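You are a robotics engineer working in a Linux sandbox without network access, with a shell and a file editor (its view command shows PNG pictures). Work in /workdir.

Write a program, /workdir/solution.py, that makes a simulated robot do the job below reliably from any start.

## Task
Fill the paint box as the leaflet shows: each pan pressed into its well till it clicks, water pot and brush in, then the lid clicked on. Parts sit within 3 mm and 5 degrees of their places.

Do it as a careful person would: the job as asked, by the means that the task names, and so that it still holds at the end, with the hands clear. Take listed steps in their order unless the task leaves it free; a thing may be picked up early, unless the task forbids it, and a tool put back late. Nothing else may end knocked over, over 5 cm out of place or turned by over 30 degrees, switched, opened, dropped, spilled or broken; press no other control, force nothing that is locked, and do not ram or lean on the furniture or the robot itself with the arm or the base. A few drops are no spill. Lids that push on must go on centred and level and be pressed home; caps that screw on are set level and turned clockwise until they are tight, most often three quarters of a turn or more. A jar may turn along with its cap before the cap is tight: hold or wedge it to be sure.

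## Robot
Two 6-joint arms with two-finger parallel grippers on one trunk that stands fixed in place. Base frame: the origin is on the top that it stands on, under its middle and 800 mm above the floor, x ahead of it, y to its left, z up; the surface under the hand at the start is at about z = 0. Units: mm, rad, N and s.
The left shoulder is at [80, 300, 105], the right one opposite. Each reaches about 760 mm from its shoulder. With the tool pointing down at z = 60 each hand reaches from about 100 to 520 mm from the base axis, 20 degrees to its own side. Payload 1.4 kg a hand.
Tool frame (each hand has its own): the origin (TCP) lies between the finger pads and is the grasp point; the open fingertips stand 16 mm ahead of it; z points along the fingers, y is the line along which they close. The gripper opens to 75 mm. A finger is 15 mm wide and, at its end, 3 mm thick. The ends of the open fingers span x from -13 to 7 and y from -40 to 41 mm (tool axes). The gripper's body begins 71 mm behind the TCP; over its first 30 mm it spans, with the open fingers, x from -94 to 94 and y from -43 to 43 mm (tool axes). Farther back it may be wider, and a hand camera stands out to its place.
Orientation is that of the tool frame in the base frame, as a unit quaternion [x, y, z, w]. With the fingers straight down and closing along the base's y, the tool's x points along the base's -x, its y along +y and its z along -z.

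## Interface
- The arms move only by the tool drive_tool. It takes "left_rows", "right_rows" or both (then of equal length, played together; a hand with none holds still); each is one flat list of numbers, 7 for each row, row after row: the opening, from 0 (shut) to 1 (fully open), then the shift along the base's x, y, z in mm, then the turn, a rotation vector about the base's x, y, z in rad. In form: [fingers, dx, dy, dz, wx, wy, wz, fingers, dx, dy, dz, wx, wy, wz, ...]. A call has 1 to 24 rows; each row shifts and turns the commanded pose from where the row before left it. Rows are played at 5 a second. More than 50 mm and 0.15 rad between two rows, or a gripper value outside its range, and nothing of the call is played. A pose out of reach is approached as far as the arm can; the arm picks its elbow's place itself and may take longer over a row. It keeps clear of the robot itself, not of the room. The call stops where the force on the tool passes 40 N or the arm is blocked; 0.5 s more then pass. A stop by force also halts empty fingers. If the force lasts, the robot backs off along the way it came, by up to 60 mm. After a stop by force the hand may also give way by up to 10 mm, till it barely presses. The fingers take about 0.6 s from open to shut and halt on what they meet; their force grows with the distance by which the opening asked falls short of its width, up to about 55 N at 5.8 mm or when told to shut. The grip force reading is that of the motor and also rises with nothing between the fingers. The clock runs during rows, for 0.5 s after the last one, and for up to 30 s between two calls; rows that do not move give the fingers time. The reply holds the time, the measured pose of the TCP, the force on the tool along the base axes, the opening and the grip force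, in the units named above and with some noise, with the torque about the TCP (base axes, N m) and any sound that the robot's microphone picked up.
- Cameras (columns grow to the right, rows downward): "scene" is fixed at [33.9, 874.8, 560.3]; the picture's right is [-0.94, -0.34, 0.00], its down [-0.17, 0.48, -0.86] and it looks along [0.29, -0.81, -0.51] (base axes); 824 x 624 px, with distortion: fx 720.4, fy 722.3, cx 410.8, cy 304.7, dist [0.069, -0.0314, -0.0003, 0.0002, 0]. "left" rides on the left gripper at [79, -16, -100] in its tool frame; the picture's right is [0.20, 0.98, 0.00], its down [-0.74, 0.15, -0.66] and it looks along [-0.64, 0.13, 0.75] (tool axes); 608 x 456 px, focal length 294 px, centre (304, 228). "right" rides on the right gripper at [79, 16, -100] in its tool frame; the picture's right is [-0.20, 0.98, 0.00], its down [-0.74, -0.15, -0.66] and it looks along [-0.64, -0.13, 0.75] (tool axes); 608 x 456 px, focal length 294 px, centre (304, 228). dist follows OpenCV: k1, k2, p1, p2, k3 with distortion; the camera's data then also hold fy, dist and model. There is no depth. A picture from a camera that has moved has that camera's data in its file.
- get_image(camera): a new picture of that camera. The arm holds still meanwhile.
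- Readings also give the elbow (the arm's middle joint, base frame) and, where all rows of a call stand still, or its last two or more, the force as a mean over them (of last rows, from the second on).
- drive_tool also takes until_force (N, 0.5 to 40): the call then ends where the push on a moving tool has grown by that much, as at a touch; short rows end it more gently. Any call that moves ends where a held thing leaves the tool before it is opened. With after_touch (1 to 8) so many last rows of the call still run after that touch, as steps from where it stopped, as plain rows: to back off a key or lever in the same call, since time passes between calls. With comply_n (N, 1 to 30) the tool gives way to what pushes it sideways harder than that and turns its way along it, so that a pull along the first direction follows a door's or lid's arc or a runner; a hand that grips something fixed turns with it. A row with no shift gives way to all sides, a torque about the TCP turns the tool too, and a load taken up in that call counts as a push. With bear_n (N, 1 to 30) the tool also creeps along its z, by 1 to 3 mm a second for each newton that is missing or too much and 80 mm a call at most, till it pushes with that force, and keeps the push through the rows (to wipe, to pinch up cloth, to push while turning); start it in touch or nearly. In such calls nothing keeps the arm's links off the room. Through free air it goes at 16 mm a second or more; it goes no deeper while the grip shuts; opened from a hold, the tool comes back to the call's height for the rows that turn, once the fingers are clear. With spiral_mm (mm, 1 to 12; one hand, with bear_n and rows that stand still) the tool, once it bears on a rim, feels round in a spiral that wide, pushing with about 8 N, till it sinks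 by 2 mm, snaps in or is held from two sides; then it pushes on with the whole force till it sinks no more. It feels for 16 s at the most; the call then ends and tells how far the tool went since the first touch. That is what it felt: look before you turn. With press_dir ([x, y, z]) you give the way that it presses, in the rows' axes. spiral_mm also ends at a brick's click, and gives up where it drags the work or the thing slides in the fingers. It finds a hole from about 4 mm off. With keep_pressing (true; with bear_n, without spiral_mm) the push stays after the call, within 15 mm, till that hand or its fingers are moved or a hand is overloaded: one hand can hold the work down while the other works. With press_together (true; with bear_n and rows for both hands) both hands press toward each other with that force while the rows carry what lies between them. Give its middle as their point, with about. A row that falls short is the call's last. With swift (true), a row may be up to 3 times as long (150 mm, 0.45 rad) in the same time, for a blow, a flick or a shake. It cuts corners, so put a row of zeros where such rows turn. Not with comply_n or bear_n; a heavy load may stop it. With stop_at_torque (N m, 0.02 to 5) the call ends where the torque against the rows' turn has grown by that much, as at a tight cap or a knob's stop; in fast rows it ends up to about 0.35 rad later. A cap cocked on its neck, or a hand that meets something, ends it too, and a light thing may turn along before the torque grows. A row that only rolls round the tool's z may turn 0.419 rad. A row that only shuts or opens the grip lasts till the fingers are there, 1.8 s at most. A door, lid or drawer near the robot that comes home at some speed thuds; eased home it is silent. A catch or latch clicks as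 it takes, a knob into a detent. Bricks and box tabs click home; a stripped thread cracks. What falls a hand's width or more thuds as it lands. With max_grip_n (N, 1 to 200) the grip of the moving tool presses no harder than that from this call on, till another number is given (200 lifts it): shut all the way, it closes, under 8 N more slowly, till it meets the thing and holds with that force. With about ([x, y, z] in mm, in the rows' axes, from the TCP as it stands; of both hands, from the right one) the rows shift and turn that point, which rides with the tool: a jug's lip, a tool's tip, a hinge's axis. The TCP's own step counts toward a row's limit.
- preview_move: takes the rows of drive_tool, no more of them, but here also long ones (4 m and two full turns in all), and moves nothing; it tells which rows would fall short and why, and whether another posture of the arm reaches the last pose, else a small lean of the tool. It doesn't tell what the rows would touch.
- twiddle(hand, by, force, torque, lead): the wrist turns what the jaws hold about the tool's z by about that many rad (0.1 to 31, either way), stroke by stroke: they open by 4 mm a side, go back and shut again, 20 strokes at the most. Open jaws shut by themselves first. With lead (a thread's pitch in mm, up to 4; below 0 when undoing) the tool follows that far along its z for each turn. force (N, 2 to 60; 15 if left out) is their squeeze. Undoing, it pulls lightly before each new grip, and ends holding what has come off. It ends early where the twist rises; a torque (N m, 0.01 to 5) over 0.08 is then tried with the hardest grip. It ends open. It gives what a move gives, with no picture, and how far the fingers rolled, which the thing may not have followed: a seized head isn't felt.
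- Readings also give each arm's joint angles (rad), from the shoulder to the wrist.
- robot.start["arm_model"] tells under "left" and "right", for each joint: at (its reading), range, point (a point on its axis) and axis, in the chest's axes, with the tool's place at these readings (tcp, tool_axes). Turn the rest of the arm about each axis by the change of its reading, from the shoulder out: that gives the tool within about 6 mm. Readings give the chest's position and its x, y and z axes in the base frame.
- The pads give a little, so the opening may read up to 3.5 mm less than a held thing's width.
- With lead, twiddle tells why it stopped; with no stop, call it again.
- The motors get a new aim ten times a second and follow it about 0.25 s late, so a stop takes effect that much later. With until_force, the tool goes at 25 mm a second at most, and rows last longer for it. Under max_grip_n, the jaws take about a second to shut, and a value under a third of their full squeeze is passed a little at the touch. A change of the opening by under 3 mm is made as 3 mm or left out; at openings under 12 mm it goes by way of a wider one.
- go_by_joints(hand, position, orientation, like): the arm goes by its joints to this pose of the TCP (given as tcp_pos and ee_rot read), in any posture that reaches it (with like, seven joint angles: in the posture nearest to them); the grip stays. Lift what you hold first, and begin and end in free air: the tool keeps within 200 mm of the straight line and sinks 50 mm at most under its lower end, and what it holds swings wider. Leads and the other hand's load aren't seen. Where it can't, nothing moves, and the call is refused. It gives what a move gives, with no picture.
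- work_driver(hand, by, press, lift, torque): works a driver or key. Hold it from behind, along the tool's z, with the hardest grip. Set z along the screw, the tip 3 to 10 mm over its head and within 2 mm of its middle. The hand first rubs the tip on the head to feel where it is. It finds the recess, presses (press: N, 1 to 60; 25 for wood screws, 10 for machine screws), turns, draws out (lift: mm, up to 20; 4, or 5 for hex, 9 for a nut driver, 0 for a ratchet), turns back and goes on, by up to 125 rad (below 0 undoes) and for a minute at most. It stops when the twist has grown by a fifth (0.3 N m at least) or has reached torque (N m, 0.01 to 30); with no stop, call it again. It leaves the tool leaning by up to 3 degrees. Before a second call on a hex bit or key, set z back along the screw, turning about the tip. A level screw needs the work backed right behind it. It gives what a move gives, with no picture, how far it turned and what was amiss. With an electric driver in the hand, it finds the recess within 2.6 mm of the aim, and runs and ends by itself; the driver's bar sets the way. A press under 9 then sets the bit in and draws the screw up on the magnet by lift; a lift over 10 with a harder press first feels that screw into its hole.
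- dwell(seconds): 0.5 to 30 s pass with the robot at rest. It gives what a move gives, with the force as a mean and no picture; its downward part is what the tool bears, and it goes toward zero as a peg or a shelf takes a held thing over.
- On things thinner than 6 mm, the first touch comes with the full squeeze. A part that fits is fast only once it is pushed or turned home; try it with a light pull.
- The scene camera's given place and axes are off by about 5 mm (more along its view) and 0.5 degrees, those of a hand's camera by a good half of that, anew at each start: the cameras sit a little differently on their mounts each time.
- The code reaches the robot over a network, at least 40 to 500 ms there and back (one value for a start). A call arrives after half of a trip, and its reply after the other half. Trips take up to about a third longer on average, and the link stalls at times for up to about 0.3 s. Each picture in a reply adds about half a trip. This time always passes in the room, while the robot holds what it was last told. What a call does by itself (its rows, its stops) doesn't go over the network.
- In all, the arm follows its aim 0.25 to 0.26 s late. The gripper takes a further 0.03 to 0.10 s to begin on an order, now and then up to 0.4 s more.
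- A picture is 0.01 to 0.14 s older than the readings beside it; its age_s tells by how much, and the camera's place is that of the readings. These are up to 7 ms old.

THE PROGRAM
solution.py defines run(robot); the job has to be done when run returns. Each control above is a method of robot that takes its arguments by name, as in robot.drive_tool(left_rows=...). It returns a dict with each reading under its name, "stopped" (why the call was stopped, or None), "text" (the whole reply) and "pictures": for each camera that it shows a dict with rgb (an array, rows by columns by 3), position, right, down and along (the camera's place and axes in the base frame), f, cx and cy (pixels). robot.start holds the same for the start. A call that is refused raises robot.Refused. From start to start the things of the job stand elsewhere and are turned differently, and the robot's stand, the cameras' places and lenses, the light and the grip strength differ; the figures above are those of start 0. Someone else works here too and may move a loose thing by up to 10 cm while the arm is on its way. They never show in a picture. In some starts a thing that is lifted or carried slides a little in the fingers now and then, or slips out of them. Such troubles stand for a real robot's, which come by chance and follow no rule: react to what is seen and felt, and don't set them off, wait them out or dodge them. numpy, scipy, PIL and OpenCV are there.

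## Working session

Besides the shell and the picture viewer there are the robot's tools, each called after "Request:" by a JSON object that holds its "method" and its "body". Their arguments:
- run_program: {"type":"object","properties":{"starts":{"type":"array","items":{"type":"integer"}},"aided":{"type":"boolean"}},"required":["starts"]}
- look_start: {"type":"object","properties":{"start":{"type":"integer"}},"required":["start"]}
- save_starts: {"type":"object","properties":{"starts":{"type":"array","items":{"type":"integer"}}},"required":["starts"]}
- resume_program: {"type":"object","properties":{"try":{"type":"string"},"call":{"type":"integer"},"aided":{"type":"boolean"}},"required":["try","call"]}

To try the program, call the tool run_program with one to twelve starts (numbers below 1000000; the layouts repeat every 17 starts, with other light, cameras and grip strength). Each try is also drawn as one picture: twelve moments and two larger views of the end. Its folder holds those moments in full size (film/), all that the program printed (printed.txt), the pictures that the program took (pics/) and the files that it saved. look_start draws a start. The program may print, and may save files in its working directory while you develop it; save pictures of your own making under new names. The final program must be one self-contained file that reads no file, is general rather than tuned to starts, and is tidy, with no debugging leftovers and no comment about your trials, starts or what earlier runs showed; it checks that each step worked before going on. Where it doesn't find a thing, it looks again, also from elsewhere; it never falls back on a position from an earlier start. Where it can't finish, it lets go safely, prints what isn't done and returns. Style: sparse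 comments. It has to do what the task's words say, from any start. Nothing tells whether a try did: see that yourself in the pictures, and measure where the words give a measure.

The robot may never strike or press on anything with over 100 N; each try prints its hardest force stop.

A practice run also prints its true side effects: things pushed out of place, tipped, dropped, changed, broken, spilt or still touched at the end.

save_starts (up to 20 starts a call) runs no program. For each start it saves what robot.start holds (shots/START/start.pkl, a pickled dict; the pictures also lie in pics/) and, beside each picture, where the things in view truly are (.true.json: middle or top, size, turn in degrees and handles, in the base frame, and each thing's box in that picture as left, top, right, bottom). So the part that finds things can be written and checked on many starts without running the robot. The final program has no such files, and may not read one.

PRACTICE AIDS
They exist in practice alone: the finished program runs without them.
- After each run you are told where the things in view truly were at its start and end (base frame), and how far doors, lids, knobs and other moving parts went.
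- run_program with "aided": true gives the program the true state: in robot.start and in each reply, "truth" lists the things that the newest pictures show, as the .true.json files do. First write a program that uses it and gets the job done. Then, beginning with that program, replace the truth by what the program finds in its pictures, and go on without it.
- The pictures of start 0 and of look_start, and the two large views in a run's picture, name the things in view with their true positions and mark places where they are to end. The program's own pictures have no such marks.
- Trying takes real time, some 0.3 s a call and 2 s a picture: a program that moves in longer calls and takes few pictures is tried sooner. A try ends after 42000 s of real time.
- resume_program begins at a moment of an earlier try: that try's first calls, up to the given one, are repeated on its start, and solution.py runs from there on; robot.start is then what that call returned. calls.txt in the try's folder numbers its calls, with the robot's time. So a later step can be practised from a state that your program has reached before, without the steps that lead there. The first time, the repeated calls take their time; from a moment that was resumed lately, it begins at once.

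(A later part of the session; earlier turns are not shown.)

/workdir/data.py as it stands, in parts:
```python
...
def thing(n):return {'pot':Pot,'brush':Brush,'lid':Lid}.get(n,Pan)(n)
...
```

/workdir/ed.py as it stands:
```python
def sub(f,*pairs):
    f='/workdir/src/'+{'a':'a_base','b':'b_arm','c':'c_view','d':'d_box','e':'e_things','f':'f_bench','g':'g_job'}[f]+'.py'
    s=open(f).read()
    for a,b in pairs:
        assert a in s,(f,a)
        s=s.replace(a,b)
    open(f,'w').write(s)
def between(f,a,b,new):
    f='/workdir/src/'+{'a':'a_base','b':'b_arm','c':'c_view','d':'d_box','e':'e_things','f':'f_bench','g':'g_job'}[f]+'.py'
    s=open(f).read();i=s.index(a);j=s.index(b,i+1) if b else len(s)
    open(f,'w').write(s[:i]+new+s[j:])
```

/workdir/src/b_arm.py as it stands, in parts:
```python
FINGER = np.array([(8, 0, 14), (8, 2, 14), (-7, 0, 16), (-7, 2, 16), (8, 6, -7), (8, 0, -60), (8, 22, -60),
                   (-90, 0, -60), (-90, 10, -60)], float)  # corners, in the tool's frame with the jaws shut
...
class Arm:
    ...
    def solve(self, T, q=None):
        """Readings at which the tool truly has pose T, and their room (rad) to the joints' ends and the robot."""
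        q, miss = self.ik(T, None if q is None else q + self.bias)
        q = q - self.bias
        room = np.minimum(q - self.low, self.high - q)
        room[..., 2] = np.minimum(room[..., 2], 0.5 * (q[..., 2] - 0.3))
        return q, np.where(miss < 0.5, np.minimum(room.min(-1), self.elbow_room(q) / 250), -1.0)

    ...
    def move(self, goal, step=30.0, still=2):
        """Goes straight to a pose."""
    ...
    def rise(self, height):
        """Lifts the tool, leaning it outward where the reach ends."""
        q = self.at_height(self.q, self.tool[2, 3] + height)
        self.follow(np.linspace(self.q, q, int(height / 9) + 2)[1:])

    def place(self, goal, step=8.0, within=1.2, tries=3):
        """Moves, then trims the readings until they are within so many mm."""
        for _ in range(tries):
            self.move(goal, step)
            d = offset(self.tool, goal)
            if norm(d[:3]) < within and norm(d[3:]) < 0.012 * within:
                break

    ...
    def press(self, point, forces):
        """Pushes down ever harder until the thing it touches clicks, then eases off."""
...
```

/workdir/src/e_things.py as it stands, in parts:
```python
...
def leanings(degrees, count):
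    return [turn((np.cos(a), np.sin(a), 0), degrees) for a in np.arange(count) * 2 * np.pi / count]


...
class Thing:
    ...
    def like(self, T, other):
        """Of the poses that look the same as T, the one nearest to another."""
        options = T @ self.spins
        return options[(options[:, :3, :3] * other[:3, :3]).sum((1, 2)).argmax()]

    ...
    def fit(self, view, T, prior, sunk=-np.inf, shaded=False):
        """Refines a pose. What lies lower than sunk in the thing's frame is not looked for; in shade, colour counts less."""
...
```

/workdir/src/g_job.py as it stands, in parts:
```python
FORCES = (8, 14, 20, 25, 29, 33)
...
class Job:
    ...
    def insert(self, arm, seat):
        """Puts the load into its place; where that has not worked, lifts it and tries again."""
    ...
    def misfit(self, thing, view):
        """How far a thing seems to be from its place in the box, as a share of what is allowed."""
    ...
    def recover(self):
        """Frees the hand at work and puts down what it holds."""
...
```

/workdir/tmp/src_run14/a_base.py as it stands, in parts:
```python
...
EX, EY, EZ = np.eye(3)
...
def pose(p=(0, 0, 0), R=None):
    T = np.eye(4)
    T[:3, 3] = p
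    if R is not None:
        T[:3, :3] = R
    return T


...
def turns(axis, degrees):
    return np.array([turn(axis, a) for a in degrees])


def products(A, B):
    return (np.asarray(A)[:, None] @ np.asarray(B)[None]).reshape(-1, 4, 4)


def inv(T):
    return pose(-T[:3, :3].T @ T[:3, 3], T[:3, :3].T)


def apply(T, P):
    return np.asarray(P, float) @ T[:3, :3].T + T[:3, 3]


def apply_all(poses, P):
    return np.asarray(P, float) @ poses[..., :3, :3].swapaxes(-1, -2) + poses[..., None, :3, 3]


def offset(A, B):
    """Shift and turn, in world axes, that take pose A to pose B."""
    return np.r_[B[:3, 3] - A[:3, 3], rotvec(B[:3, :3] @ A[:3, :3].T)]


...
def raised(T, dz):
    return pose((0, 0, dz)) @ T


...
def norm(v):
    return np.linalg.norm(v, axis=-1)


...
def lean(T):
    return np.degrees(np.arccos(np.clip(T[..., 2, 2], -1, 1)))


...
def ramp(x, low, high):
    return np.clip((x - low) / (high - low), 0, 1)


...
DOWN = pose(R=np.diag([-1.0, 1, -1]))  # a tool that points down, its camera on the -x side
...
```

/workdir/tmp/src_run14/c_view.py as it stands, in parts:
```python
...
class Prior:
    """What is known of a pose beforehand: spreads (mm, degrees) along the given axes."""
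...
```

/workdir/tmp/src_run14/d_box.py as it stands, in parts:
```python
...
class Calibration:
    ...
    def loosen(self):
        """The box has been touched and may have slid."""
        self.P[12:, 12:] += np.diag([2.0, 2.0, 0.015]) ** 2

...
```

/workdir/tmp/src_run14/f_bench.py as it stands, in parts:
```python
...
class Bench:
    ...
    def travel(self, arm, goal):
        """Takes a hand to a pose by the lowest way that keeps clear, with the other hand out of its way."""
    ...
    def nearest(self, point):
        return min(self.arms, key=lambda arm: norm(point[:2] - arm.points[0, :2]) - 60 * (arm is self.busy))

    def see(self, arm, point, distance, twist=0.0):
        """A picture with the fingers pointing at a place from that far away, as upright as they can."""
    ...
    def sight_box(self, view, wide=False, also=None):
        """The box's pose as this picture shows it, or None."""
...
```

```bash
cd /workdir; cat src/f_bench.py; cat devhooks.py; cat st.py; cat tr.sh
```

```text
CELL = 5.0
FLOOR = apply(pose((350, 0, 0)), plan_grid(400, 700, CELL))
BOARD_HALF = np.array([130.0, 300.0])
SURVEY = ((400, 300), (400, 460), (240, 440), (220, 270), (230, 80), (400, 110))


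def worth(sighting):
    return sighting.mark * np.interp(norm(sighting.T[:3, 3] - sighting.eye), (200, 350), (1, 0.7))


class Bench:
    """What is known of the bench and the things on it, and the moves that keep clear of them."""

    def __init__(self, robot):
        self.arms = [Arm(robot, "left"), Arm(robot, "right")]
        self.things = [Pan(colour) for colour in WELLS] + [Pot(), Brush(), Lid()]
        self.busy = self.calibration = self.board = None
        self.wood, self.seen, self.hills = np.zeros((3,) + FLOOR.shape[:2])
        self.random = np.random.default_rng(0)

    @property
    def box(self):
        return self.calibration.box

    def where(self, thing):
        if thing.seated:
            return self.box @ thing.seat
        return max(thing.leads, key=worth).T if thing.leads else None

    def loose(self):
        return [thing for thing in self.things if not thing.seated and all(arm.load is not thing for arm in self.arms)]

    def room(self, X, skip=None, box_top=0.0):
        """How far points stay from the things, the box and whatever else stands on the bench."""
        i = np.clip(np.round((X[..., :2] - FLOOR[0, 0, :2]) / CELL).astype(int), 0, np.array(self.hills.shape) - 1)
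        hill = self.hills[i[..., 0], i[..., 1]]
        room = np.where(hill > 0, 0.5 * (X[..., 2] - hill), 99.0)
        if self.calibration:
            room = np.minimum(room, box_distance(apply(inv(self.box), X) - (box_top - 20) * EZ, (62.5, 105, 20)))
        for thing in self.things:
            T = self.where(thing)
            if thing is not skip and T is not None:
                room = np.minimum(room, thing.room(apply(inv(T), X)))
        return room

    def clearance(self, arm, poses):
        """The room of the hand and its load at each pose."""
        P = hand_points(max(arm.gap, 75 * arm.grip))
        if arm.load:
            P = np.vstack([P, apply(arm.hold, arm.load.shell())])
        X = apply_all(poses, P)
        return np.minimum(self.room(X), X[..., 2] - BOARD_TOP).min(-1)

    def travel(self, arm, goal):
        """Takes a hand to a pose by the lowest way that keeps clear, with the other hand out of its way."""
        if self.busy not in (None, arm):
            self.park(self.busy)
        self.busy = arm
        q, room = arm.solve(goal)
        if room < -0.01:
            raise Trouble(f"the {arm.side} hand cannot reach")
        heights = (0, 75, 90, 105, 120, 140) if self.calibration else (110,)
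        routes = [arm.route(q, height) for height in heights]
        rooms = np.array([self.clearance(arm, arm.fk(route + arm.bias)).min() for route in routes])
        arm.follow(routes[np.argmax(rooms > min(22, rooms.max() - 1))], 3)

    def park(self, arm):
        self.travel(arm, pose((280, 420 * arm.sign, 150)) @ turn(EY, -12) @ turn(EZ, 20 * arm.sign) @ DOWN)
        self.busy = None

    def nearest(self, point):
        return min(self.arms, key=lambda arm: norm(point[:2] - arm.points[0, :2]) - 60 * (arm is self.busy))

    def see(self, arm, point, distance, twist=0.0):
        """A picture with the fingers pointing at a place from that far away, as upright as they can."""
        arm.grip = arm.grip if arm.load else 1.0
        F = arm.outward(np.asarray(point, float))
        options = np.array([drawn_back(F @ turn(EY, -a) @ turn(EZ, twist + more_twist) @ DOWN, distance + more)
                            for more in (0, 25, 60) for more_twist in (0, 50, -50) for a in range(0, 49, 6)])
        good = np.minimum(arm.solve(options)[1] / 0.04, self.clearance(arm, options) / 15)
        if good.max() < 0.3:
            raise Trouble(f"the {arm.side} hand cannot get a view")
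        self.travel(arm, options[np.argmax(np.minimum(good, 1))])
        return arm.look()

    def survey(self, arm, jitter=0.0):
        views = []
        for x, y in SURVEY + self.random.uniform(-1, 1, (len(SURVEY), 2)) * jitter:
            views.append(self.see(arm, (x, y * arm.sign, 10), 130, self.random.uniform(-2, 2) * jitter))
        return views

    def explore(self):
        """Looks over the bench, finds the box, and learns from it how each arm and camera truly stand."""
        for arm in self.arms:
            arm.sync()
        views = []
        for jitter in (0, 25, 40):
            views += [view for arm in self.arms for view in self.survey(arm, jitter)]
            edges, box = max((search_box(view) for view in views), key=lambda found: found[0])
            if edges > 150:
                break
        else:
            raise Trouble("the paint box was not found")
        self.calibration = Calibration(self.arms, flat((*box[:2, 3], BOX_TOP), heading(box)))
        for arm in self.arms[::-1]:
            views += self.calibrate(arm, [view for view in views if view.arm is arm])
        for view in views:
            self.notice(view.arm.view(view.picture, view.q, view.gap))

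    def calibrate(self, arm, earlier):
        views = []
        for more in (0, 20, -20):
            views += [self.see(arm, self.box[:3, 3] + (0, y * arm.sign, 0), distance, twist * arm.sign + more)
                      for y, distance, twist in ((0, 110, 0), (30, 75, 55), (-20, 80, -45))]
            mount = mount_from_tips(arm, earlier + views)
            arm.mount = arm.mount if mount is None else mount
            good = []
            for view in views[-3:]:
                view = arm.view(view.picture, view.q, view.gap)
                if self.sight_box(view, wide=True) is not None:
                    good.append(view)
            if len(good) > 1 and (mount is not None or more < 0):
                arm.white = box_white(good, self.box)
                return views
        raise Trouble(f"the {arm.side} camera cannot make out the paint box")

    def sight_box(self, view, wide=False, also=None):
        """The box's pose as this picture shows it, or None."""
        filled = [thing for thing in self.things if thing.seated or thing is also]
        for spread in (50,) if wide else (0, 20, 110):
            guess = match_box(view, self.box, spread, range(-9, 10, 3), (0.93, 1, 1.07)) if spread else self.box
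            T, edges, share, information = fit_box(view, guess, filled)
            if edges > 45 and share > 0.6:
                return self.calibration.add(view, T, information)
        return None

    def find_box(self, arm):
        """Looks for the box again from higher up, all round its last place."""
        filled = [thing for thing in self.things if thing.seated]
        for dx, dy in ((0, 0), (0, 70), (0, -70), (60, 0), (-50, 0)):
            with contextlib.suppress(Trouble):
                view = self.see(arm, self.box[:3, 3] + (dx, dy, 0), 110)
                for part in arm.load.parts if arm.load else ():
                    view.hide(apply(arm.tool @ arm.hold, part.hull), 4)
                edges, T = search_box(view, filled)
                if edges > 100:
                    return self.calibration.add(view, T, fit_box(view, T, filled)[3])
        raise Lost("the paint box was not found")

    def notice(self, view, wanted=None):
        """Takes in what a picture shows of the loose things and of the bench."""
        seated = [view.project(apply(self.where(thing), thing.hull)) for thing in self.things if thing.seated]
        for thing in self.loose():
            found = []
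            for uv in thing.blobs(view):
                if thing.half[2] < 10 and any(depth_in(outline, uv[None]) > 0 for outline in seated):
                    continue
                on_box = (abs(apply(inv(self.box), view.hit(uv, BOX_TOP + thing.height))[:2]) < BOX_HALF).all()
                found.append(thing.sight(view, uv, BOX_TOP if on_box else BOARD_TOP, 8 if thing is wanted else 2))
            if thing is wanted and not any(s.mark > 0.6 for s in found):
                found += [thing.fit(view, old.T, Prior(old.T, 6, 4)) for old in thing.leads]
            found = [s for s in found if s.mark > 0.22]
            thing.leads = found + [old for old in thing.leads if not self.outdated(thing, old, view, found)]
        self.chart(view)

    @staticmethod
    def outdated(thing, old, view, found):
        p = old.T[:3, 3]
        if norm(p - view.eye) < 260 and view.shows(view.project(apply(old.T, thing.parts[0].hull)), 12).mean() > 0.7:
            return True
        return any(norm(s.T[:3, 3] - p) < 25 and worth(s) > 0.8 * worth(old) or s.mark > max(0.7, old.mark - 0.15) for s in found)

    def chart(self, view):
        """Where the bare bench is not to be seen, something is taken to stand, as steep as a propped-up card."""
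        distance = norm(FLOOR - view.eye)
        shown = view.shows(view.project(FLOOR)) & ((FLOOR - view.eye) @ view.T[:3, 2] > 30)
        weight = shown * view.eye[2] / distance * (200 / distance) ** 2
        fade = 1 - 0.2 * np.minimum(weight, 1)
        self.wood = self.wood * fade + weight * view.sample(view.paint("wood"), FLOOR)
        self.seen = self.seen * fade + weight
        covered = np.where(self.seen > 0.01, 1 - 2 * self.wood / np.maximum(self.seen, 0.01), 0).astype(np.float32)
        self.board = match_board(covered, self.box)
        taken = (covered > 0.1) & (box_distance(apply(inv(self.board), FLOOR)[..., :2], BOARD_HALF) > 8)
        for thing in self.things:
            T = self.where(thing)
            if T is not None:
                taken &= thing.room(apply(inv(T), FLOOR + T[2, 3] * EZ)) > 12
        taken = cv2.morphologyEx(taken.astype(np.uint8), cv2.MORPH_OPEN, np.ones((3, 3)))
        taken = cv2.morphologyEx(taken, cv2.MORPH_CLOSE, np.ones((5, 5)))
        self.hills = np.clip(1.9 * CELL * (cv2.distanceTransform(taken, cv2.DIST_L2, 5) - 1), 0, 260) * (FLOOR[..., 0] > 140)

    def find(self, thing):
        """Gets a close, clear view of a thing, and gives its pose."""
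        point, doubts = None, []
        for n in range(12):
            if n % 6 == 5 or not thing.leads and point is None:
                for arm in self.arms:
                    for view in self.survey(arm, 30):
                        self.notice(view)
            leads = [(worth(s) * 0.7 ** sum(norm(s.T[:3, 3] - p) < 30 for p in doubts), apply(s.T, thing.aim))
                     for s in thing.leads]
            value, best = max(leads, key=lambda lead: lead[0], default=(0, None))
            lost = value < 0.3 and point is not None and n % 6 < 3
            point = point if lost or best is None else best
            if point is None:
                continue
            with contextlib.suppress(Trouble):
                view = self.see(self.nearest(point), point, thing.distance + 60 * lost, (0, 60, -60)[n % 3])
                self.notice(view, thing)
                s = max((s for s in thing.leads if s.eye is view.eye), key=worth, default=None)
                if s and s.mark > max(0.56 - 0.025 * n, 0.36) and norm(apply(s.T, thing.aim) - point) < 45 and not lost:
                    thing.leads = [s]
                    return s.T
            doubts.append(point)
        raise Lost(f"the {thing.name} was not found")

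    def free_spots(self, thing, count=6):
        """Places on the board with room for a thing, near to both arms."""
        reach = norm(thing.half[:2])
        P = apply(self.board, plan_grid(*np.maximum(BOARD_HALF - 8 - 0.8 * reach, 1), 10)).reshape(-1, 3)
        room = self.room(P + (BOARD_TOP + 8) * EZ, thing) - reach
        cost = np.max([norm(P[:, :2] - arm.points[0, :2]) for arm in self.arms], 0) - 3 * np.minimum(room, 40)
        cost = np.where(room > 10, cost + self.random.uniform(0, 30, len(P)), np.inf)
        spots = []
        while len(spots) < count and cost.min() < np.inf:
            spots.append(P[cost.argmin()])
            cost[norm(P - spots[-1]) < 65] = np.inf
        return spots


def match_board(covered, box):
    """The pose of the board under the box, from a map of where the bench is covered."""
    best = (-np.inf,)
    for a in heading(box) + np.arange(-3, 4):
        d = box_distance(apply(turn(EZ, -a), plan_grid(330, 330, CELL))[..., :2], BOARD_HALF)
        score = cv2.filter2D(covered, -1, np.where(abs(d) < 20, -np.sign(d), 0).astype(np.float32), borderType=cv2.BORDER_CONSTANT)
        score[norm(FLOOR[..., :2] - box[:2, 3]) > 180] = -np.inf
        best = max(best, (score.max(), a, score.argmax()))
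    return flat(FLOOR.reshape(-1, 3)[best[2]], best[1])



import time as _time,traceback as _tb
np.set_printoptions(precision=1,suppress=True,linewidth=200)
_out=open('trace.txt','w');_R=[None];_t0=_time.process_time();_true={}
def _p(*a):
    print(f'[{_R[0]._n} {_R[0].time:.0f}s]',*a,file=_out,flush=True)
def _T(T):return 'None' if T is None else f'{T[:3,3]} h{heading(T):.0f} l{lean(T):.0f}'
def _d(A,B):return offset(A,B)*[1,1,1,57.3,57.3,57.3]
def _tr(thing):
    k={'water pot':'little','brush':'short','lid':'paint box lid'}.get(thing.name,thing.name.split()[0]);t=[t for n,t in _R[0].truth.items() if n.startswith(k)]
    return f"true {t[0]['centre']} h{t[0]['yaw']} l{t[0]['tilt']}" if t else ''
def _hook(cls,name,after=None,before=None):
    f=getattr(cls,name)
    def g(self,*a,**k):
        b=before(self,*a,**k) if before else None
        try:r=f(self,*a,**k)
        except Trouble as e:
            _p('  !!',name,e);raise
        if after:after(self,r,b,*a,**k)
        return r
    setattr(cls,name,g)
_hook(Bench,'explore',lambda s,r,b:[_p('box',_T(s.box),'board',_T(s.board),[(a.bias*1000,a.mount[:3,3]-a.read_mount[:3,3],a.white*100) for a in s.arms])]+[_p(' ',t.name,_T(s.where(t)),[round(x.mark,2) for x in t.leads],_tr(t)) for t in s.things])
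_hook(Bench,'find',lambda s,r,b,t:_p('FOUND',t.name,_T(r),round(t.leads[0].mark,2),_tr(t)))
_hook(Bench,'notice',lambda s,r,b,v,w=None:w and _p('  notice',[(_T(x.T),round(x.mark,2),round(x.edges)) for x in w.leads if x.eye is v.eye]))
_hook(Bench,'survey',lambda s,r,b,a,j=0:_p('survey',a.side))
_hook(Bench,'sight_box',lambda s,r,b,*a,**k:_p('   box',None if r is None else _d(b,r),_fb[0]),lambda s,*a,**k:s.box)
_fb=[0];_fit_box=fit_box
def fit_box(*a,**k):
    r=_fit_box(*a,**k);_fb[0]=(r[1],round(float(r[2]),2));return r
_hook(Planner,'plan',lambda s,r,b,T:_p('plan',r[0].side,'g',r[1],'w',round(s.thing.width(r[1])),'pitch',round(180-lean(s.thing.grasps[r[1]])),'picklean',round(180-lean(T@s.thing.grasps[r[1]])),'seat' if r[2] is not None else 'put '+_T(r[3]),f'{_time.process_time()-b:.1f}s'),lambda *a:_time.process_time())
_hook(Job,'pick',lambda s,r,b,a,t,T,g:_p(' picked gap',a.gap,'hold-nominal',_d(inv(t.grasps[g]),a.hold)))
_hook(Job,'view_load',lambda s,r,b,a:_p('  hold',_d(b,a.hold),round(a.load.fit(a.view(r.picture,r.q,r.gap),a.tool@a.hold,Prior(a.tool@a.hold,.1,.1),shaded=True).mark,2),_T(a.tool@a.hold),_tr(a.load)),lambda s,a:a.hold)
_hook(Arm,'press',lambda s,r,b,*a:_p('  press',s.touched.clicked,round(s.force),_tr(s.load) if s.load else ''))
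_hook(Job,'let_go',lambda s,r,b,a,*x:_p(' let go',_tr(b)),lambda s,a,*x:[_p('  at',_d(s.bench.box@a.load.seat,a.load.like(a.tool@a.hold,s.bench.box@a.load.seat)),_tr(a.load)),a.load][1])
_hook(Job,'misfit',lambda s,r,b,t,v:_p('  misfit',round(float(r),2),_tr(t)))
_hook(Job,'finish',lambda s,r,b,t,a=None:_p('FINISH',t.name,r,'clicked',t.clicked,f'cpu {_time.process_time()-_t0:.0f}'))
_hook(Job,'enter',lambda s,r,b,a,seat,t:_p('  entered',r,t,_d(s.bench.box@a.load.seat,a.load.like(a.tool@a.hold,s.bench.box@a.load.seat)),_tr(a.load)))
_hook(Bench,'find_box',lambda s,r,b,a:_p('  refound box',_T(r)))
for _n in('insert','put_down','push_home','recover','set_aside'):_hook(Job,_n,None,lambda s,*a,_n=_n:_p(' >',_n))
CUT=200
class _Cut(BaseException):pass
class _Log:
    def __init__(s,r,dump=True):
        import pickle;s._pk=pickle
        s._r=r;s.start=r.start;s.Refused=r.Refused;s._n=0;s.time=0;s.truth={t['name']:t for t in r.start.get('truth') or []}
        s._f=open('log.pkl','wb') if dump else None;s._dump('start',{},r.start)
    def _dump(s,*e):
        if s._f:s._pk.dump(e,s._f);s._f.flush()
    def __getattr__(s,name):
        fn=getattr(s._r,name)
        def call(**k):
            if name=='get_image':
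                s._pics=s.__dict__.get('_pics',0)+1
                if s._pics>CUT:raise _Cut
            r=fn(**k);s._n+=1;s._dump(name,k,r);s.time=r.get('time',s.time)
            s.truth.update({t['name']:t for t in r.get('truth') or []})
            h=[l for l in r['text'].split('\n') if 'heard' in l]
            if h or r.get('stopped'):_p('   *',h,r.get('stopped'),[r.get(x+'_force') for x in('left','right')])
            return r
        return call
_run=run
def run(robot,dump=True):
    _R[0]=_Log(robot,dump)
    try:_run(_R[0])
    except _Cut:_p('CUT OFF');print('cut off')
    except Exception:_p(_tb.format_exc());raise
    _p('end cpu',round(_time.process_time()-_t0),'pics',_R[0].__dict__.get('_pics'))
import glob,sys,pickle,json,time
from tools_montage import montage
for _f in sorted(glob.glob('/workdir/src/*.py')): exec(compile(open(_f).read(),_f,'exec'))
np.set_printoptions(precision=1,suppress=True,linewidth=200)
class Fake:
    def __init__(s,st):s.start=st
def states(run):return pickle.load(open(glob.glob('/workdir/runs/'+run+'*')[0]+'/states.pkl','rb'))
def restore(st,s):
    j=Job(Fake(st));b=j.bench;a=b.arms[s['side']=='right']
    for x,bias in zip(b.arms,s['biases']):x.bias=bias.copy()
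    a.q,a.gap,a.mount,a.white,a.hold=s['q'],s['gap'],s['mount'],s['white'],s['hold'];a.width=a.gap;a.grasped=a.hold
    b.named={t.name:t for t in b.things};a.load=b.named.get(s['load']);b.busy=a
    if s['box'] is not None:b.calibration=Calibration(b.arms,s['box']);b.calibration.P=s['P'].copy()
    for t in b.things:
        t.seated=t.name in s['seated'];T=s['where'].get(t.name)
        if T is not None and not t.seated:t.leads=[Sighting(T,.6,0,T[:3,3])]
    a.look=lambda:a.view(s['picture'],s['q'],s['gap'])
    return j,b,a,a.look()
def true(s,name):
    k={'water pot':'little','brush':'short','lid':'paint box lid'}.get(name,name.split()[0]);return [t for n,t in s['truth'].items() if n.startswith(k)][0]
def bgr(v):return np.ascontiguousarray(np.asarray(v.picture['rgb'])[...,::-1])
def dots(im,uv,c,s=1,o=0,r=1.):
    for x in (uv-o+.5)*s-.5:
        if abs(x).max()<5000:cv2.circle(im,tuple(int(k*16) for k in x),int(16*r),c,-1,cv2.LINE_AA,4)
def zoom(v,p,r,s,th=None,T=None,mask=True):
    u=np.round(v.project(p)).astype(int).clip(-200,800)-r;cut=lambda im:cv2.copyMakeBorder(im,500,500,500,500,cv2.BORDER_CONSTANT)[u[1]+500:u[1]+500+2*r,u[0]+500:u[0]+500+2*r]
    im=cv2.resize(cut(bgr(v)),None,fx=s,fy=s,interpolation=cv2.INTER_CUBIC)
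    if mask:cv2.drawContours(im,cv2.findContours(cv2.resize(cut(v.hidden),None,fx=s,fy=s,interpolation=cv2.INTER_NEAREST),cv2.RETR_LIST,cv2.CHAIN_APPROX_NONE)[0],-1,(255,0,255),1)
    if T is not None:
        P,f,n,w,c=th.find_edges(v,T,2);x=v.project(apply(T,P));ok=(c>.5)&(abs(((x-f)*n).sum(1))<1)
        dots(im,x[(w>0)&ok],(0,255,0),s,u);dots(im,x[(w>0)&~ok],(0,0,255),s,u);dots(im,x[w==0],(160,160,160),s,u,.7)
    return im
def fT(T):return 'None' if T is None else f'{T[:3,3]} h{heading(T):.0f} l{lean(T):.1f}'
def dT(A,B):return offset(A,B)*[1,1,1,57.3,57.3,57.3]
#!/bin/bash
# tr.sh RUN_START : short trace
grep -v -e "   box \[" -e "  hold " -e "  notice" -e "> insert" -e " let go" -e "   at " -e "  picked" -e "heard: snap" /workdir/runs/$1/trace.txt | sed -n '/\] box /,$p' | grep -v "^\[[0-9]* [0-9]*s\]   [a-z]* pan \[" | cut -c1-${2:-170}
```

```bash
cd /workdir; cp -r src tmp/src_run16; cat > /tmp/e1.py <<'EOF'
import sys; sys.path.insert(0,'/workdir')
from ed import *
between('g','    def misfit(self, thing, view):','    def recover(self):','''    def misfit(self, thing, view):
        """The shift and turn by which a thing seems to be off its place in the box, or None where it is not seen there."""
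        box = self.bench.sight_box(view, also=thing)
        if box is None:
            return None
        seat = box @ thing.seat
        guesses = [seat] + [seat @ L for L in leanings(6, 4) * (len(thing.gives) > 3)]
        s = max((thing.fit(view, T, Prior(T, *thing.play, seat[:3, :3]), thing.depth - thing.half[2] + 0.5, True)
                 for T in guesses), key=lambda s: s.edges * (1.1 if lean(s.T) < 3 else 1))
        if s.mark < 0.35 or thing.painted(view, s.T) < 0.3:
            return None
        return offset(np.eye(4), inv(seat) @ thing.like(s.T, seat))

    def in_place(self, arm, thing):
        """Looks at a thing's place from up to three sides; after a click, one rough look is enough."""
        found = []
        for twist in (-40, 40, 0):
            point = apply(self.bench.box @ thing.seat, thing.aim)
            miss = self.misfit(thing, self.bench.see(arm, point, thing.distance, twist))
            found += [] if miss is None else [miss]
            if len(found) > (not thing.clicked):
                miss = np.median(found, 0)
                if (np.r_[abs(miss[:3]), np.degrees(norm(miss[3:]))] < np.multiply(thing.allowed, 1 + thing.clicked)).all():
                    return True
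        return False

    def finish(self, thing, arm=None):
        """Checks that a thing is in its place, and presses it home with the fingertips if it has not clicked."""
        arm = arm or self.bench.nearest((self.bench.box @ thing.seat)[:3, 3])
        for aside in (0, 4, -4, None):
            if not self.in_place(arm, thing):
                break
            if thing.clicked or not thing.clicks:
                thing.seated, thing.leads = True, []
                break
            if aside is not None:
                self.push_home(thing, aside)
                arm = self.bench.busy
        return thing.seated

    def push_home(self, thing, aside):
        """Presses on a thing's top with the nearly shut fingers, so far along it from its middle."""
        bench = self.bench
        top = bench.box @ thing.seat @ pose((0, aside, thing.hull[:, 2].max()))
        options = products(turns(EZ, range(0, 360, 90)), turns(EY, (-28, -20, -14, 0, 8, 16))) @ DOWN
        tips = apply_all(options, FINGER[[0, 2]])
        options[:, :3, 3] = -tips[np.arange(len(tips)), tips[..., 2].argmin(1)]
        cost = ((180 - lean(options)) / 30) ** 2 + abs(options[:, 1, 1])
        options = top @ options
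        costs = [cost + 9 * ramp(-arm.solve(raised(options, 20))[1], -0.08, 0) + 0.5 * (arm is not bench.busy)
                 + 6 * ramp(norm(top[:2, 3] - arm.points[0, :2]), 400, 490) for arm in bench.arms]
        a, k = np.unravel_index(np.argmin(costs), np.shape(costs))
        arm, goal = bench.arms[a], options[k]
        if arm is not bench.busy:
            box = bench.sight_box(bench.see(arm, top[:3, 3], thing.distance), also=thing)
        arm.grip, arm.touched = 0.1, thing
        bench.travel(arm, raised(goal, 20))
        arm.place(raised(goal, 5))
        arm.move(goal, 3)
        arm.press(top[:3, 3], FORCES)
        arm.rise(25)
        bench.calibration.loosen()

''')
EOF
grep -n "misfit" runs/014_start*/trace.txt | awk '{print $1,$4,$5,$6,$7,$8,$9,$10,$11}' | cut -c1-120 | head -70
```

```text
runs/014_start0/trace.txt:39:[75 0.54 true [318.0, 130.0, 30.0] h90.0 l0 
runs/014_start0/trace.txt:68:[122 0.77 true [318.0, 92.0, 30.0] h90.0 l0 
runs/014_start0/trace.txt:88:[156 0.88 true [318.0, 54.0, 30.0] h-90.0 l0 
runs/014_start0/trace.txt:108:[191 1.07 true [318.0, 16.0, 30.0] h-90.0 l0 
runs/014_start0/trace.txt:128:[224 0.68 true [269.0, 130.0, 30.0] h-90.0 l0 
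runs/014_start0/trace.txt:148:[259 0.7 true [269.0, 92.0, 30.0] h90.0 l0 
runs/014_start0/trace.txt:168:[292 0.83 true [269.0, 54.0, 30.0] h-90.0 l0 
runs/014_start0/trace.txt:197:[341 0.37 true [269.0, 16.0, 30.0] h90.0 l0 
runs/014_start0/trace.txt:216:[376 0.48 true [300.0, -24.0, 36.0] h-92.0 l0 
runs/014_start0/trace.txt:234:[402 0.39 true [238.0, 49.0, 29.0] h0.0 l90 
runs/014_start0/trace.txt:306:[576 0.2 true [286.0, 51.0, 50.0] h-90.0 l0 
runs/014_start12/trace.txt:39:[75 0.96 true [318.0, 30.0, 30.0] h90.0 l0 
runs/014_start12/trace.txt:96:[180 0.88 true [318.0, -8.0, 30.0] h91.0 l0 
runs/014_start12/trace.txt:140:[254 0.57 true [318.0, -46.0, 30.0] h91.0 l0 
runs/014_start12/trace.txt:190:[359 1.02 true [319.0, -84.0, 30.0] h90.0 l0 
runs/014_start12/trace.txt:210:[394 0.55 true [270.0, 30.0, 30.0] h90.0 l0 
runs/014_start12/trace.txt:230:[431 0.58 true [270.0, -8.0, 30.0] h90.0 l0 
runs/014_start12/trace.txt:250:[466 0.63 true [270.0, -46.0, 30.0] h91.0 l0 
runs/014_start12/trace.txt:293:[581 1.4 true [266.0, -80.0, 36.0] h91.0 l0 
runs/014_start12/trace.txt:295:[583 1.51 true [266.0, -80.0, 36.0] h91.0 l0 
runs/014_start12/trace.txt:300:[588 0.79 true [266.0, -80.0, 36.0] h91.0 l0 
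runs/014_start12/trace.txt:304:[603 1.76 true [268.0, -83.0, 36.0] h89.0 l23 
runs/014_start12/trace.txt:306:[605 2.26 true [268.0, -83.0, 36.0] h89.0 l23 
runs/014_start12/trace.txt:315:[613 3.9 true [268.0, -83.0, 36.0] h89.0 l23 
runs/014_start12/trace.txt:317:[615 4.14 true [268.0, -83.0, 36.0] h89.0 l23 
runs/014_start12/trace.txt:326:[623 2.44 true [268.0, -83.0, 36.0] h89.0 l23 
runs/014_start12/trace.txt:328:[625 2.09 true [268.0, -83.0, 36.0] h89.0 l23 
runs/014_start12/trace.txt:346:[659 0.51 true [270.0, -83.0, 30.0] h89.0 l0 
runs/014_start12/trace.txt:373:[713 0.87 true [301.0, -124.0, 36.0] h53.0 l0 
runs/014_start12/trace.txt:398:[778 0.5 true [239.0, -47.0, 28.0] h-5.0 l90 
runs/014_start12/trace.txt:434:[864 0.24 true [286.0, -49.0, 50.0] h90.0 l0 
runs/014_start15/trace.txt:47:[100 1.55 true [318.0, 30.0, 30.0] h-89.0 l0 
runs/014_start15/trace.txt:82:[170 0.71 true [318.0, -8.0, 31.0] h-90.0 l0 
runs/014_start15/trace.txt:125:[282 0.72 true [318.0, -45.0, 31.0] h91.0 l0 
runs/014_start15/trace.txt:130:[293 0.52 true [318.0, -45.0, 30.0] h90.0 l0 
runs/014_start15/trace.txt:170:[373 0.65 true [318.0, -83.0, 30.0] h90.0 l0 
runs/014_start15/trace.txt:199:[434 1.37 true [269.0, 31.0, 31.0] h90.0 l0 
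runs/014_start15/trace.txt:228:[484 0.53 true [269.0, -7.0, 30.0] h-90.0 l0 
runs/014_start15/trace.txt:274:[591 0.57 true [269.0, -45.0, 30.0] h-89.0 l0 
runs/014_start15/trace.txt:329:[718 2.15 true [261.0, -88.0, 36.0] h-91.0 l0 
runs/014_start15/trace.txt:331:[720 0.85 true [261.0, -88.0, 36.0] h-91.0 l0 
runs/014_start15/trace.txt:335:[735 2.07 true [261.0, -88.0, 36.0] h-91.0 l0 
runs/014_start15/trace.txt:337:[737 1.43 true [261.0, -88.0, 36.0] h-91.0 l0 
runs/014_start15/trace.txt:342:[741 2.03 true [261.0, -88.0, 36.0] h-91.0 l0 
runs/014_start15/trace.txt:344:[743 1.21 true [261.0, -88.0, 36.0] h-91.0 l0 
runs/014_start15/trace.txt:385:[857 0.58 true [270.0, -82.0, 31.0] h91.0 l0 
runs/014_start15/trace.txt:390:[872 0.6 true [270.0, -83.0, 30.0] h90.0 l0 
runs/014_start15/trace.txt:409:[908 0.64 true [299.0, -124.0, 36.0] h-137.0 l0 
runs/014_start15/trace.txt:427:[938 0.73 true [238.0, -50.0, 29.0] h-180.0 l90 
runs/014_start15/trace.txt:463:[1025 0.14 true [286.0, -49.0, 50.0] h90.0 l0 
runs/014_start16/trace.txt:39:[78 1.27 true [318.0, 30.0, 30.0] h-91.0 l0 
runs/014_start16/trace.txt:59:[113 0.95 true [318.0, -8.0, 30.0] h-90.0 l0 
runs/014_start16/trace.txt:79:[150 0.54 true [318.0, -46.0, 30.0] h-89.0 l0 
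runs/014_start16/trace.txt:125:[242 0.78 true [318.0, -84.0, 30.0] h-90.0 l0 
runs/014_start16/trace.txt:145:[277 0.96 true [269.0, 30.0, 30.0] h90.0 l0 
runs/014_start16/trace.txt:165:[312 0.88 true [269.0, -8.0, 30.0] h90.0 l0 
runs/014_start16/trace.txt:185:[346 0.54 true [269.0, -46.0, 30.0] h90.0 l0 
runs/014_start16/trace.txt:241:[468 0.81 true [273.0, -88.0, 30.0] h92.0 l0 
runs/014_start16/trace.txt:276:[540 1.71 true [304.0, -128.0, 37.0] h85.0 l7 
runs/014_start16/trace.txt:278:[542 1.37 true [304.0, -128.0, 37.0] h85.0 l7 
runs/014_start16/trace.txt:283:[546 1.81 true [304.0, -128.0, 37.0] h85.0 l7 
runs/014_start16/trace.txt:285:[548 1.62 true [304.0, -128.0, 37.0] h85.0 l7 
runs/014_start16/trace.txt:302:[580 0.55 true [303.0, -128.0, 36.0] h-35.0 l0 
runs/014_start16/trace.txt:320:[605 0.71 true [242.0, -56.0, 28.0] h-4.0 l90 
runs/014_start16/trace.txt:340:[639 0.32 true [288.0, -53.0, 50.0] h92.0 l0 
runs/014_start5/trace.txt:66:[128 1.29 true [318.0, -70.0, 30.0] h90.0 l0 
runs/014_start5/trace.txt:109:[240 0.9 true [318.0, -109.0, 33.0] h90.0 l19 
runs/014_start5/trace.txt:113:[255 2.37 true [318.0, -109.0, 33.0] h90.0 l19 
runs/014_start5/trace.txt:115:[257 3.64 true [318.0, -109.0, 33.0] h90.0 l19 
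runs/014_start5/trace.txt:120:[261 1.99 true [318.0, -109.0, 33.0] h90.0 l19 
```

```bash
cd /workdir; cat t33.py; cat grab.py; cat exp9.py; ls runs
```

```text
from st import *
st,S=states('015_start0');ims=[]
for n in (429,432):
    j,b,a,v=restore(st,S[n]);th=a.load
    if n==429:nom=a.hold
    T0=a.tool@nom
    s=th.fit(v,T0,Prior(T0,(1.5,.6,1.2),(1,1,1.5),a.tool[:3,:3]),shaded=True)
    print(n,dT(nom,inv(a.tool)@s.T),round(s.mark,2),round(s.edges),fT(s.T),true(S[n],th.name))
    im=cv2.resize(bgr(v),None,fx=1.3,fy=1.3)
    P,f,nn,w,c=th.find_edges(v,s.T,2);x=v.project(apply(s.T,P));ok=(c>.5)&(abs(((x-f)*nn).sum(1))<1)
    dots(im,x[(w>0)&ok],(0,255,0),1.3,0,2);dots(im,x[(w>0)&~ok],(0,0,255),1.3,0,2);dots(im,x[w==0],(160,160,160),1.3,0,1.5);ims.append(im)
cv2.imwrite('tmp/a.png',np.hstack(ims))
"""grab.py RUN [lastcall]: replays a run with its own solution.py; saves the state at every picture to RUN/states.pkl"""
import sys,glob,pickle,os,copy,numpy as np
run=glob.glob('/workdir/runs/'+sys.argv[1]+'*')[0];last=int(sys.argv[2]) if len(sys.argv)>2 else 10**9
class Stop(BaseException):pass
class Replay:
    class Refused(Exception):pass
    def __init__(s):s.f=open(run+'/log.pkl','rb');s.start=pickle.load(s.f)[2];s.n=0
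    def __getattr__(s,name):
        def call(**k):
            try:n,kk,r=pickle.load(s.f)
            except EOFError:raise Stop
            s.n+=1
            if n!=name:print('diverged at',s.n);raise Stop
            if s.n>last:raise Stop
            return r
        return call
os.chdir('/workdir/tmp');ns={};exec(compile(open(run+'/solution.py').read(),'sol','exec'),ns)
R=Replay();S={};B=[]
init=ns['Bench'].__init__
def i2(s,r):init(s,r);B.append(s)
ns['Bench'].__init__=i2
look=ns['Arm'].look
def l2(a):
    v=look(a);b=B[0];f=sys._getframe(1);who=[]
    while f:who.append(f.f_code.co_name);f=f.f_back
    S[R.n]=dict(side=a.side,picture=v.picture,q=v.q,gap=v.gap,bias=a.bias.copy(),mount=a.mount,white=a.white,load=a.load and a.load.name,hold=a.hold,
      box=b.box if b.calibration else None,P=b.calibration.P.copy() if b.calibration else None,biases=[x.bias.copy() for x in b.arms],seated=[t.name for t in b.things if t.seated],
      where={t.name:b.where(t) for t in b.things} if b.calibration else {},truth=dict(ns['_R'][0].truth),who=[w for w in who if w in('view_load','find','pick','finish','survey','calibrate','insert','put_down')])
    return v
ns['Arm'].look=l2
try:ns['run'](R,False)
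except Stop:pass
st=dict(R.start);pickle.dump((st,S),open(run+'/states.pkl','wb'));print(len(S),'states')

CUT=400
def _tt(name):return [t for n,t in _R[0].truth.items() if n.startswith(name)][0]
def trial(job,arm,thing,seat,name,rng,label):
    bench=job.bench
    f,stir,d0={'E':(2.5,32,1.5),'F':(3.2,32,1.5),'G':(2.5,32,0),'H':(2.5,0,1.5)}[name]
    S=np.array(type(thing).steps,float);S[:,3]*=f/2.5;S[1,4]=d0;thing.steps=S;thing.stir=stir*(not isinstance(thing,Pot))
    key={'water pot':'little','lid':'paint box lid'}.get(thing.name,thing.name.split()[0]);mid=[];err=rng.normal(0,1.1,3);b0=_tt('porc')
    send,glide=arm.send,arm.glide
    def split(c,**o):
        for part in(c[:5],c[5:15],c[15:]):send(part,**o);t=_tt(key);mid.append((t['centre'],t['tilt'],t['foot_top_z'][0]))
    def glide2(poses,F,P):
        arm.send=split
        try:glide(pose(err)@np.array(poses),F,P)
        finally:arm.send=send
    arm.glide=glide2;tried=[int(rng.integers(4))]*2
    try:ok=job.enter(arm,seat,tried)
    finally:arm.glide=glide
    way=(bench.box@seat)[:3,:3]@thing.entries()[tried[-1]][1]
    t,b1=_tt(key),_tt('porc');B=flat((*b1['centre'][:2],28),b1['yaw']+90);want=apply(B,seat[:3,3])
    rel=lambda c:np.round(np.array(c)-want).astype(int).tolist()
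    _p('TRIAL',thing.name.split()[-1],name,arm.side,label,'w',round(arm.width),'way',np.round(way,1)[:2],'err',err,'sunk',rel(mid[0][0]),*mid[0][1:],'mid',rel(mid[1][0]),*mid[1][1:],'end',rel(t['centre']),t['tilt'],t['foot_top_z'][0],ok,'box',np.subtract(b1['centre'],b0['centre'])[:2],b1['yaw']-b0['yaw'],'click',thing.clicked)
    if thing.clicked:return 'clicked'
    arm.rise(20)
def _run(robot):
    job=Job(robot);bench=job.bench;bench.explore();rng=np.random.default_rng(int(abs(bench.box[1,3])*100))
    for thing,N,w in((bench.things[4],16,32),(bench.things[5],12,22),(bench.things[8],4,0),(bench.things[10],8,0)):
        if w:thing.failures+=2.5*(abs(np.array([thing.width(g) for g in range(len(thing.grasps))])-w)>4)
        try:
            for _ in range(4):
                try:
                    T=bench.find(thing);arm,g,seat,release=Planner(bench,thing).plan(T);thing.failures[bench.arms.index(arm),g]+=.7
                    T=job.approach(arm,thing,T,g);job.pick(arm,thing,T,g)
                    if seat is not None:break
                    job.put_down(arm,release)
                except Trouble as e:job.recover()
            if arm.load is None:continue
            o=rng.integers(4)
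            for i in range(N):
                s,label=seat,''
                if isinstance(thing,Pan):
                    label=rng.choice([w for w in WELLS if norm(apply(bench.box,(*WELLS[w],0))[:2]-arm.points[0,:2])<440]);s=pose(np.r_[WELLS[label],2],seat[:3,:3])
                try:
                    if trial(job,arm,thing,s,'EFGH'[(i+o)%4],rng,label):
                        job.let_go(arm,5);return
                except Trouble as e:
                    _p('TRIAL trouble',e)
                    with contextlib.suppress(Trouble):arm.rise(25)
                    arm.sync()
            if N!=8:job.set_aside(arm)
        except Trouble as e:_p('gave up',e)
002_start8
003_start0
004_start2
004_start7
005_start4
006_start4
007_start4
007_start7
008_start24
008_start4
009_start2
009_start7
010_start22
010_start26
011_start26
012_start17
012_start18
012_start20
012_start23
012_start29
012_start30
012_start32
012_start33
013_start4
014_start0
014_start12
014_start15
014_start16
014_start5
014_start9
015_start0
015_start15
015_start16
015_start5
016_start0
016_start12
016_start15
016_start5
016_start8
```

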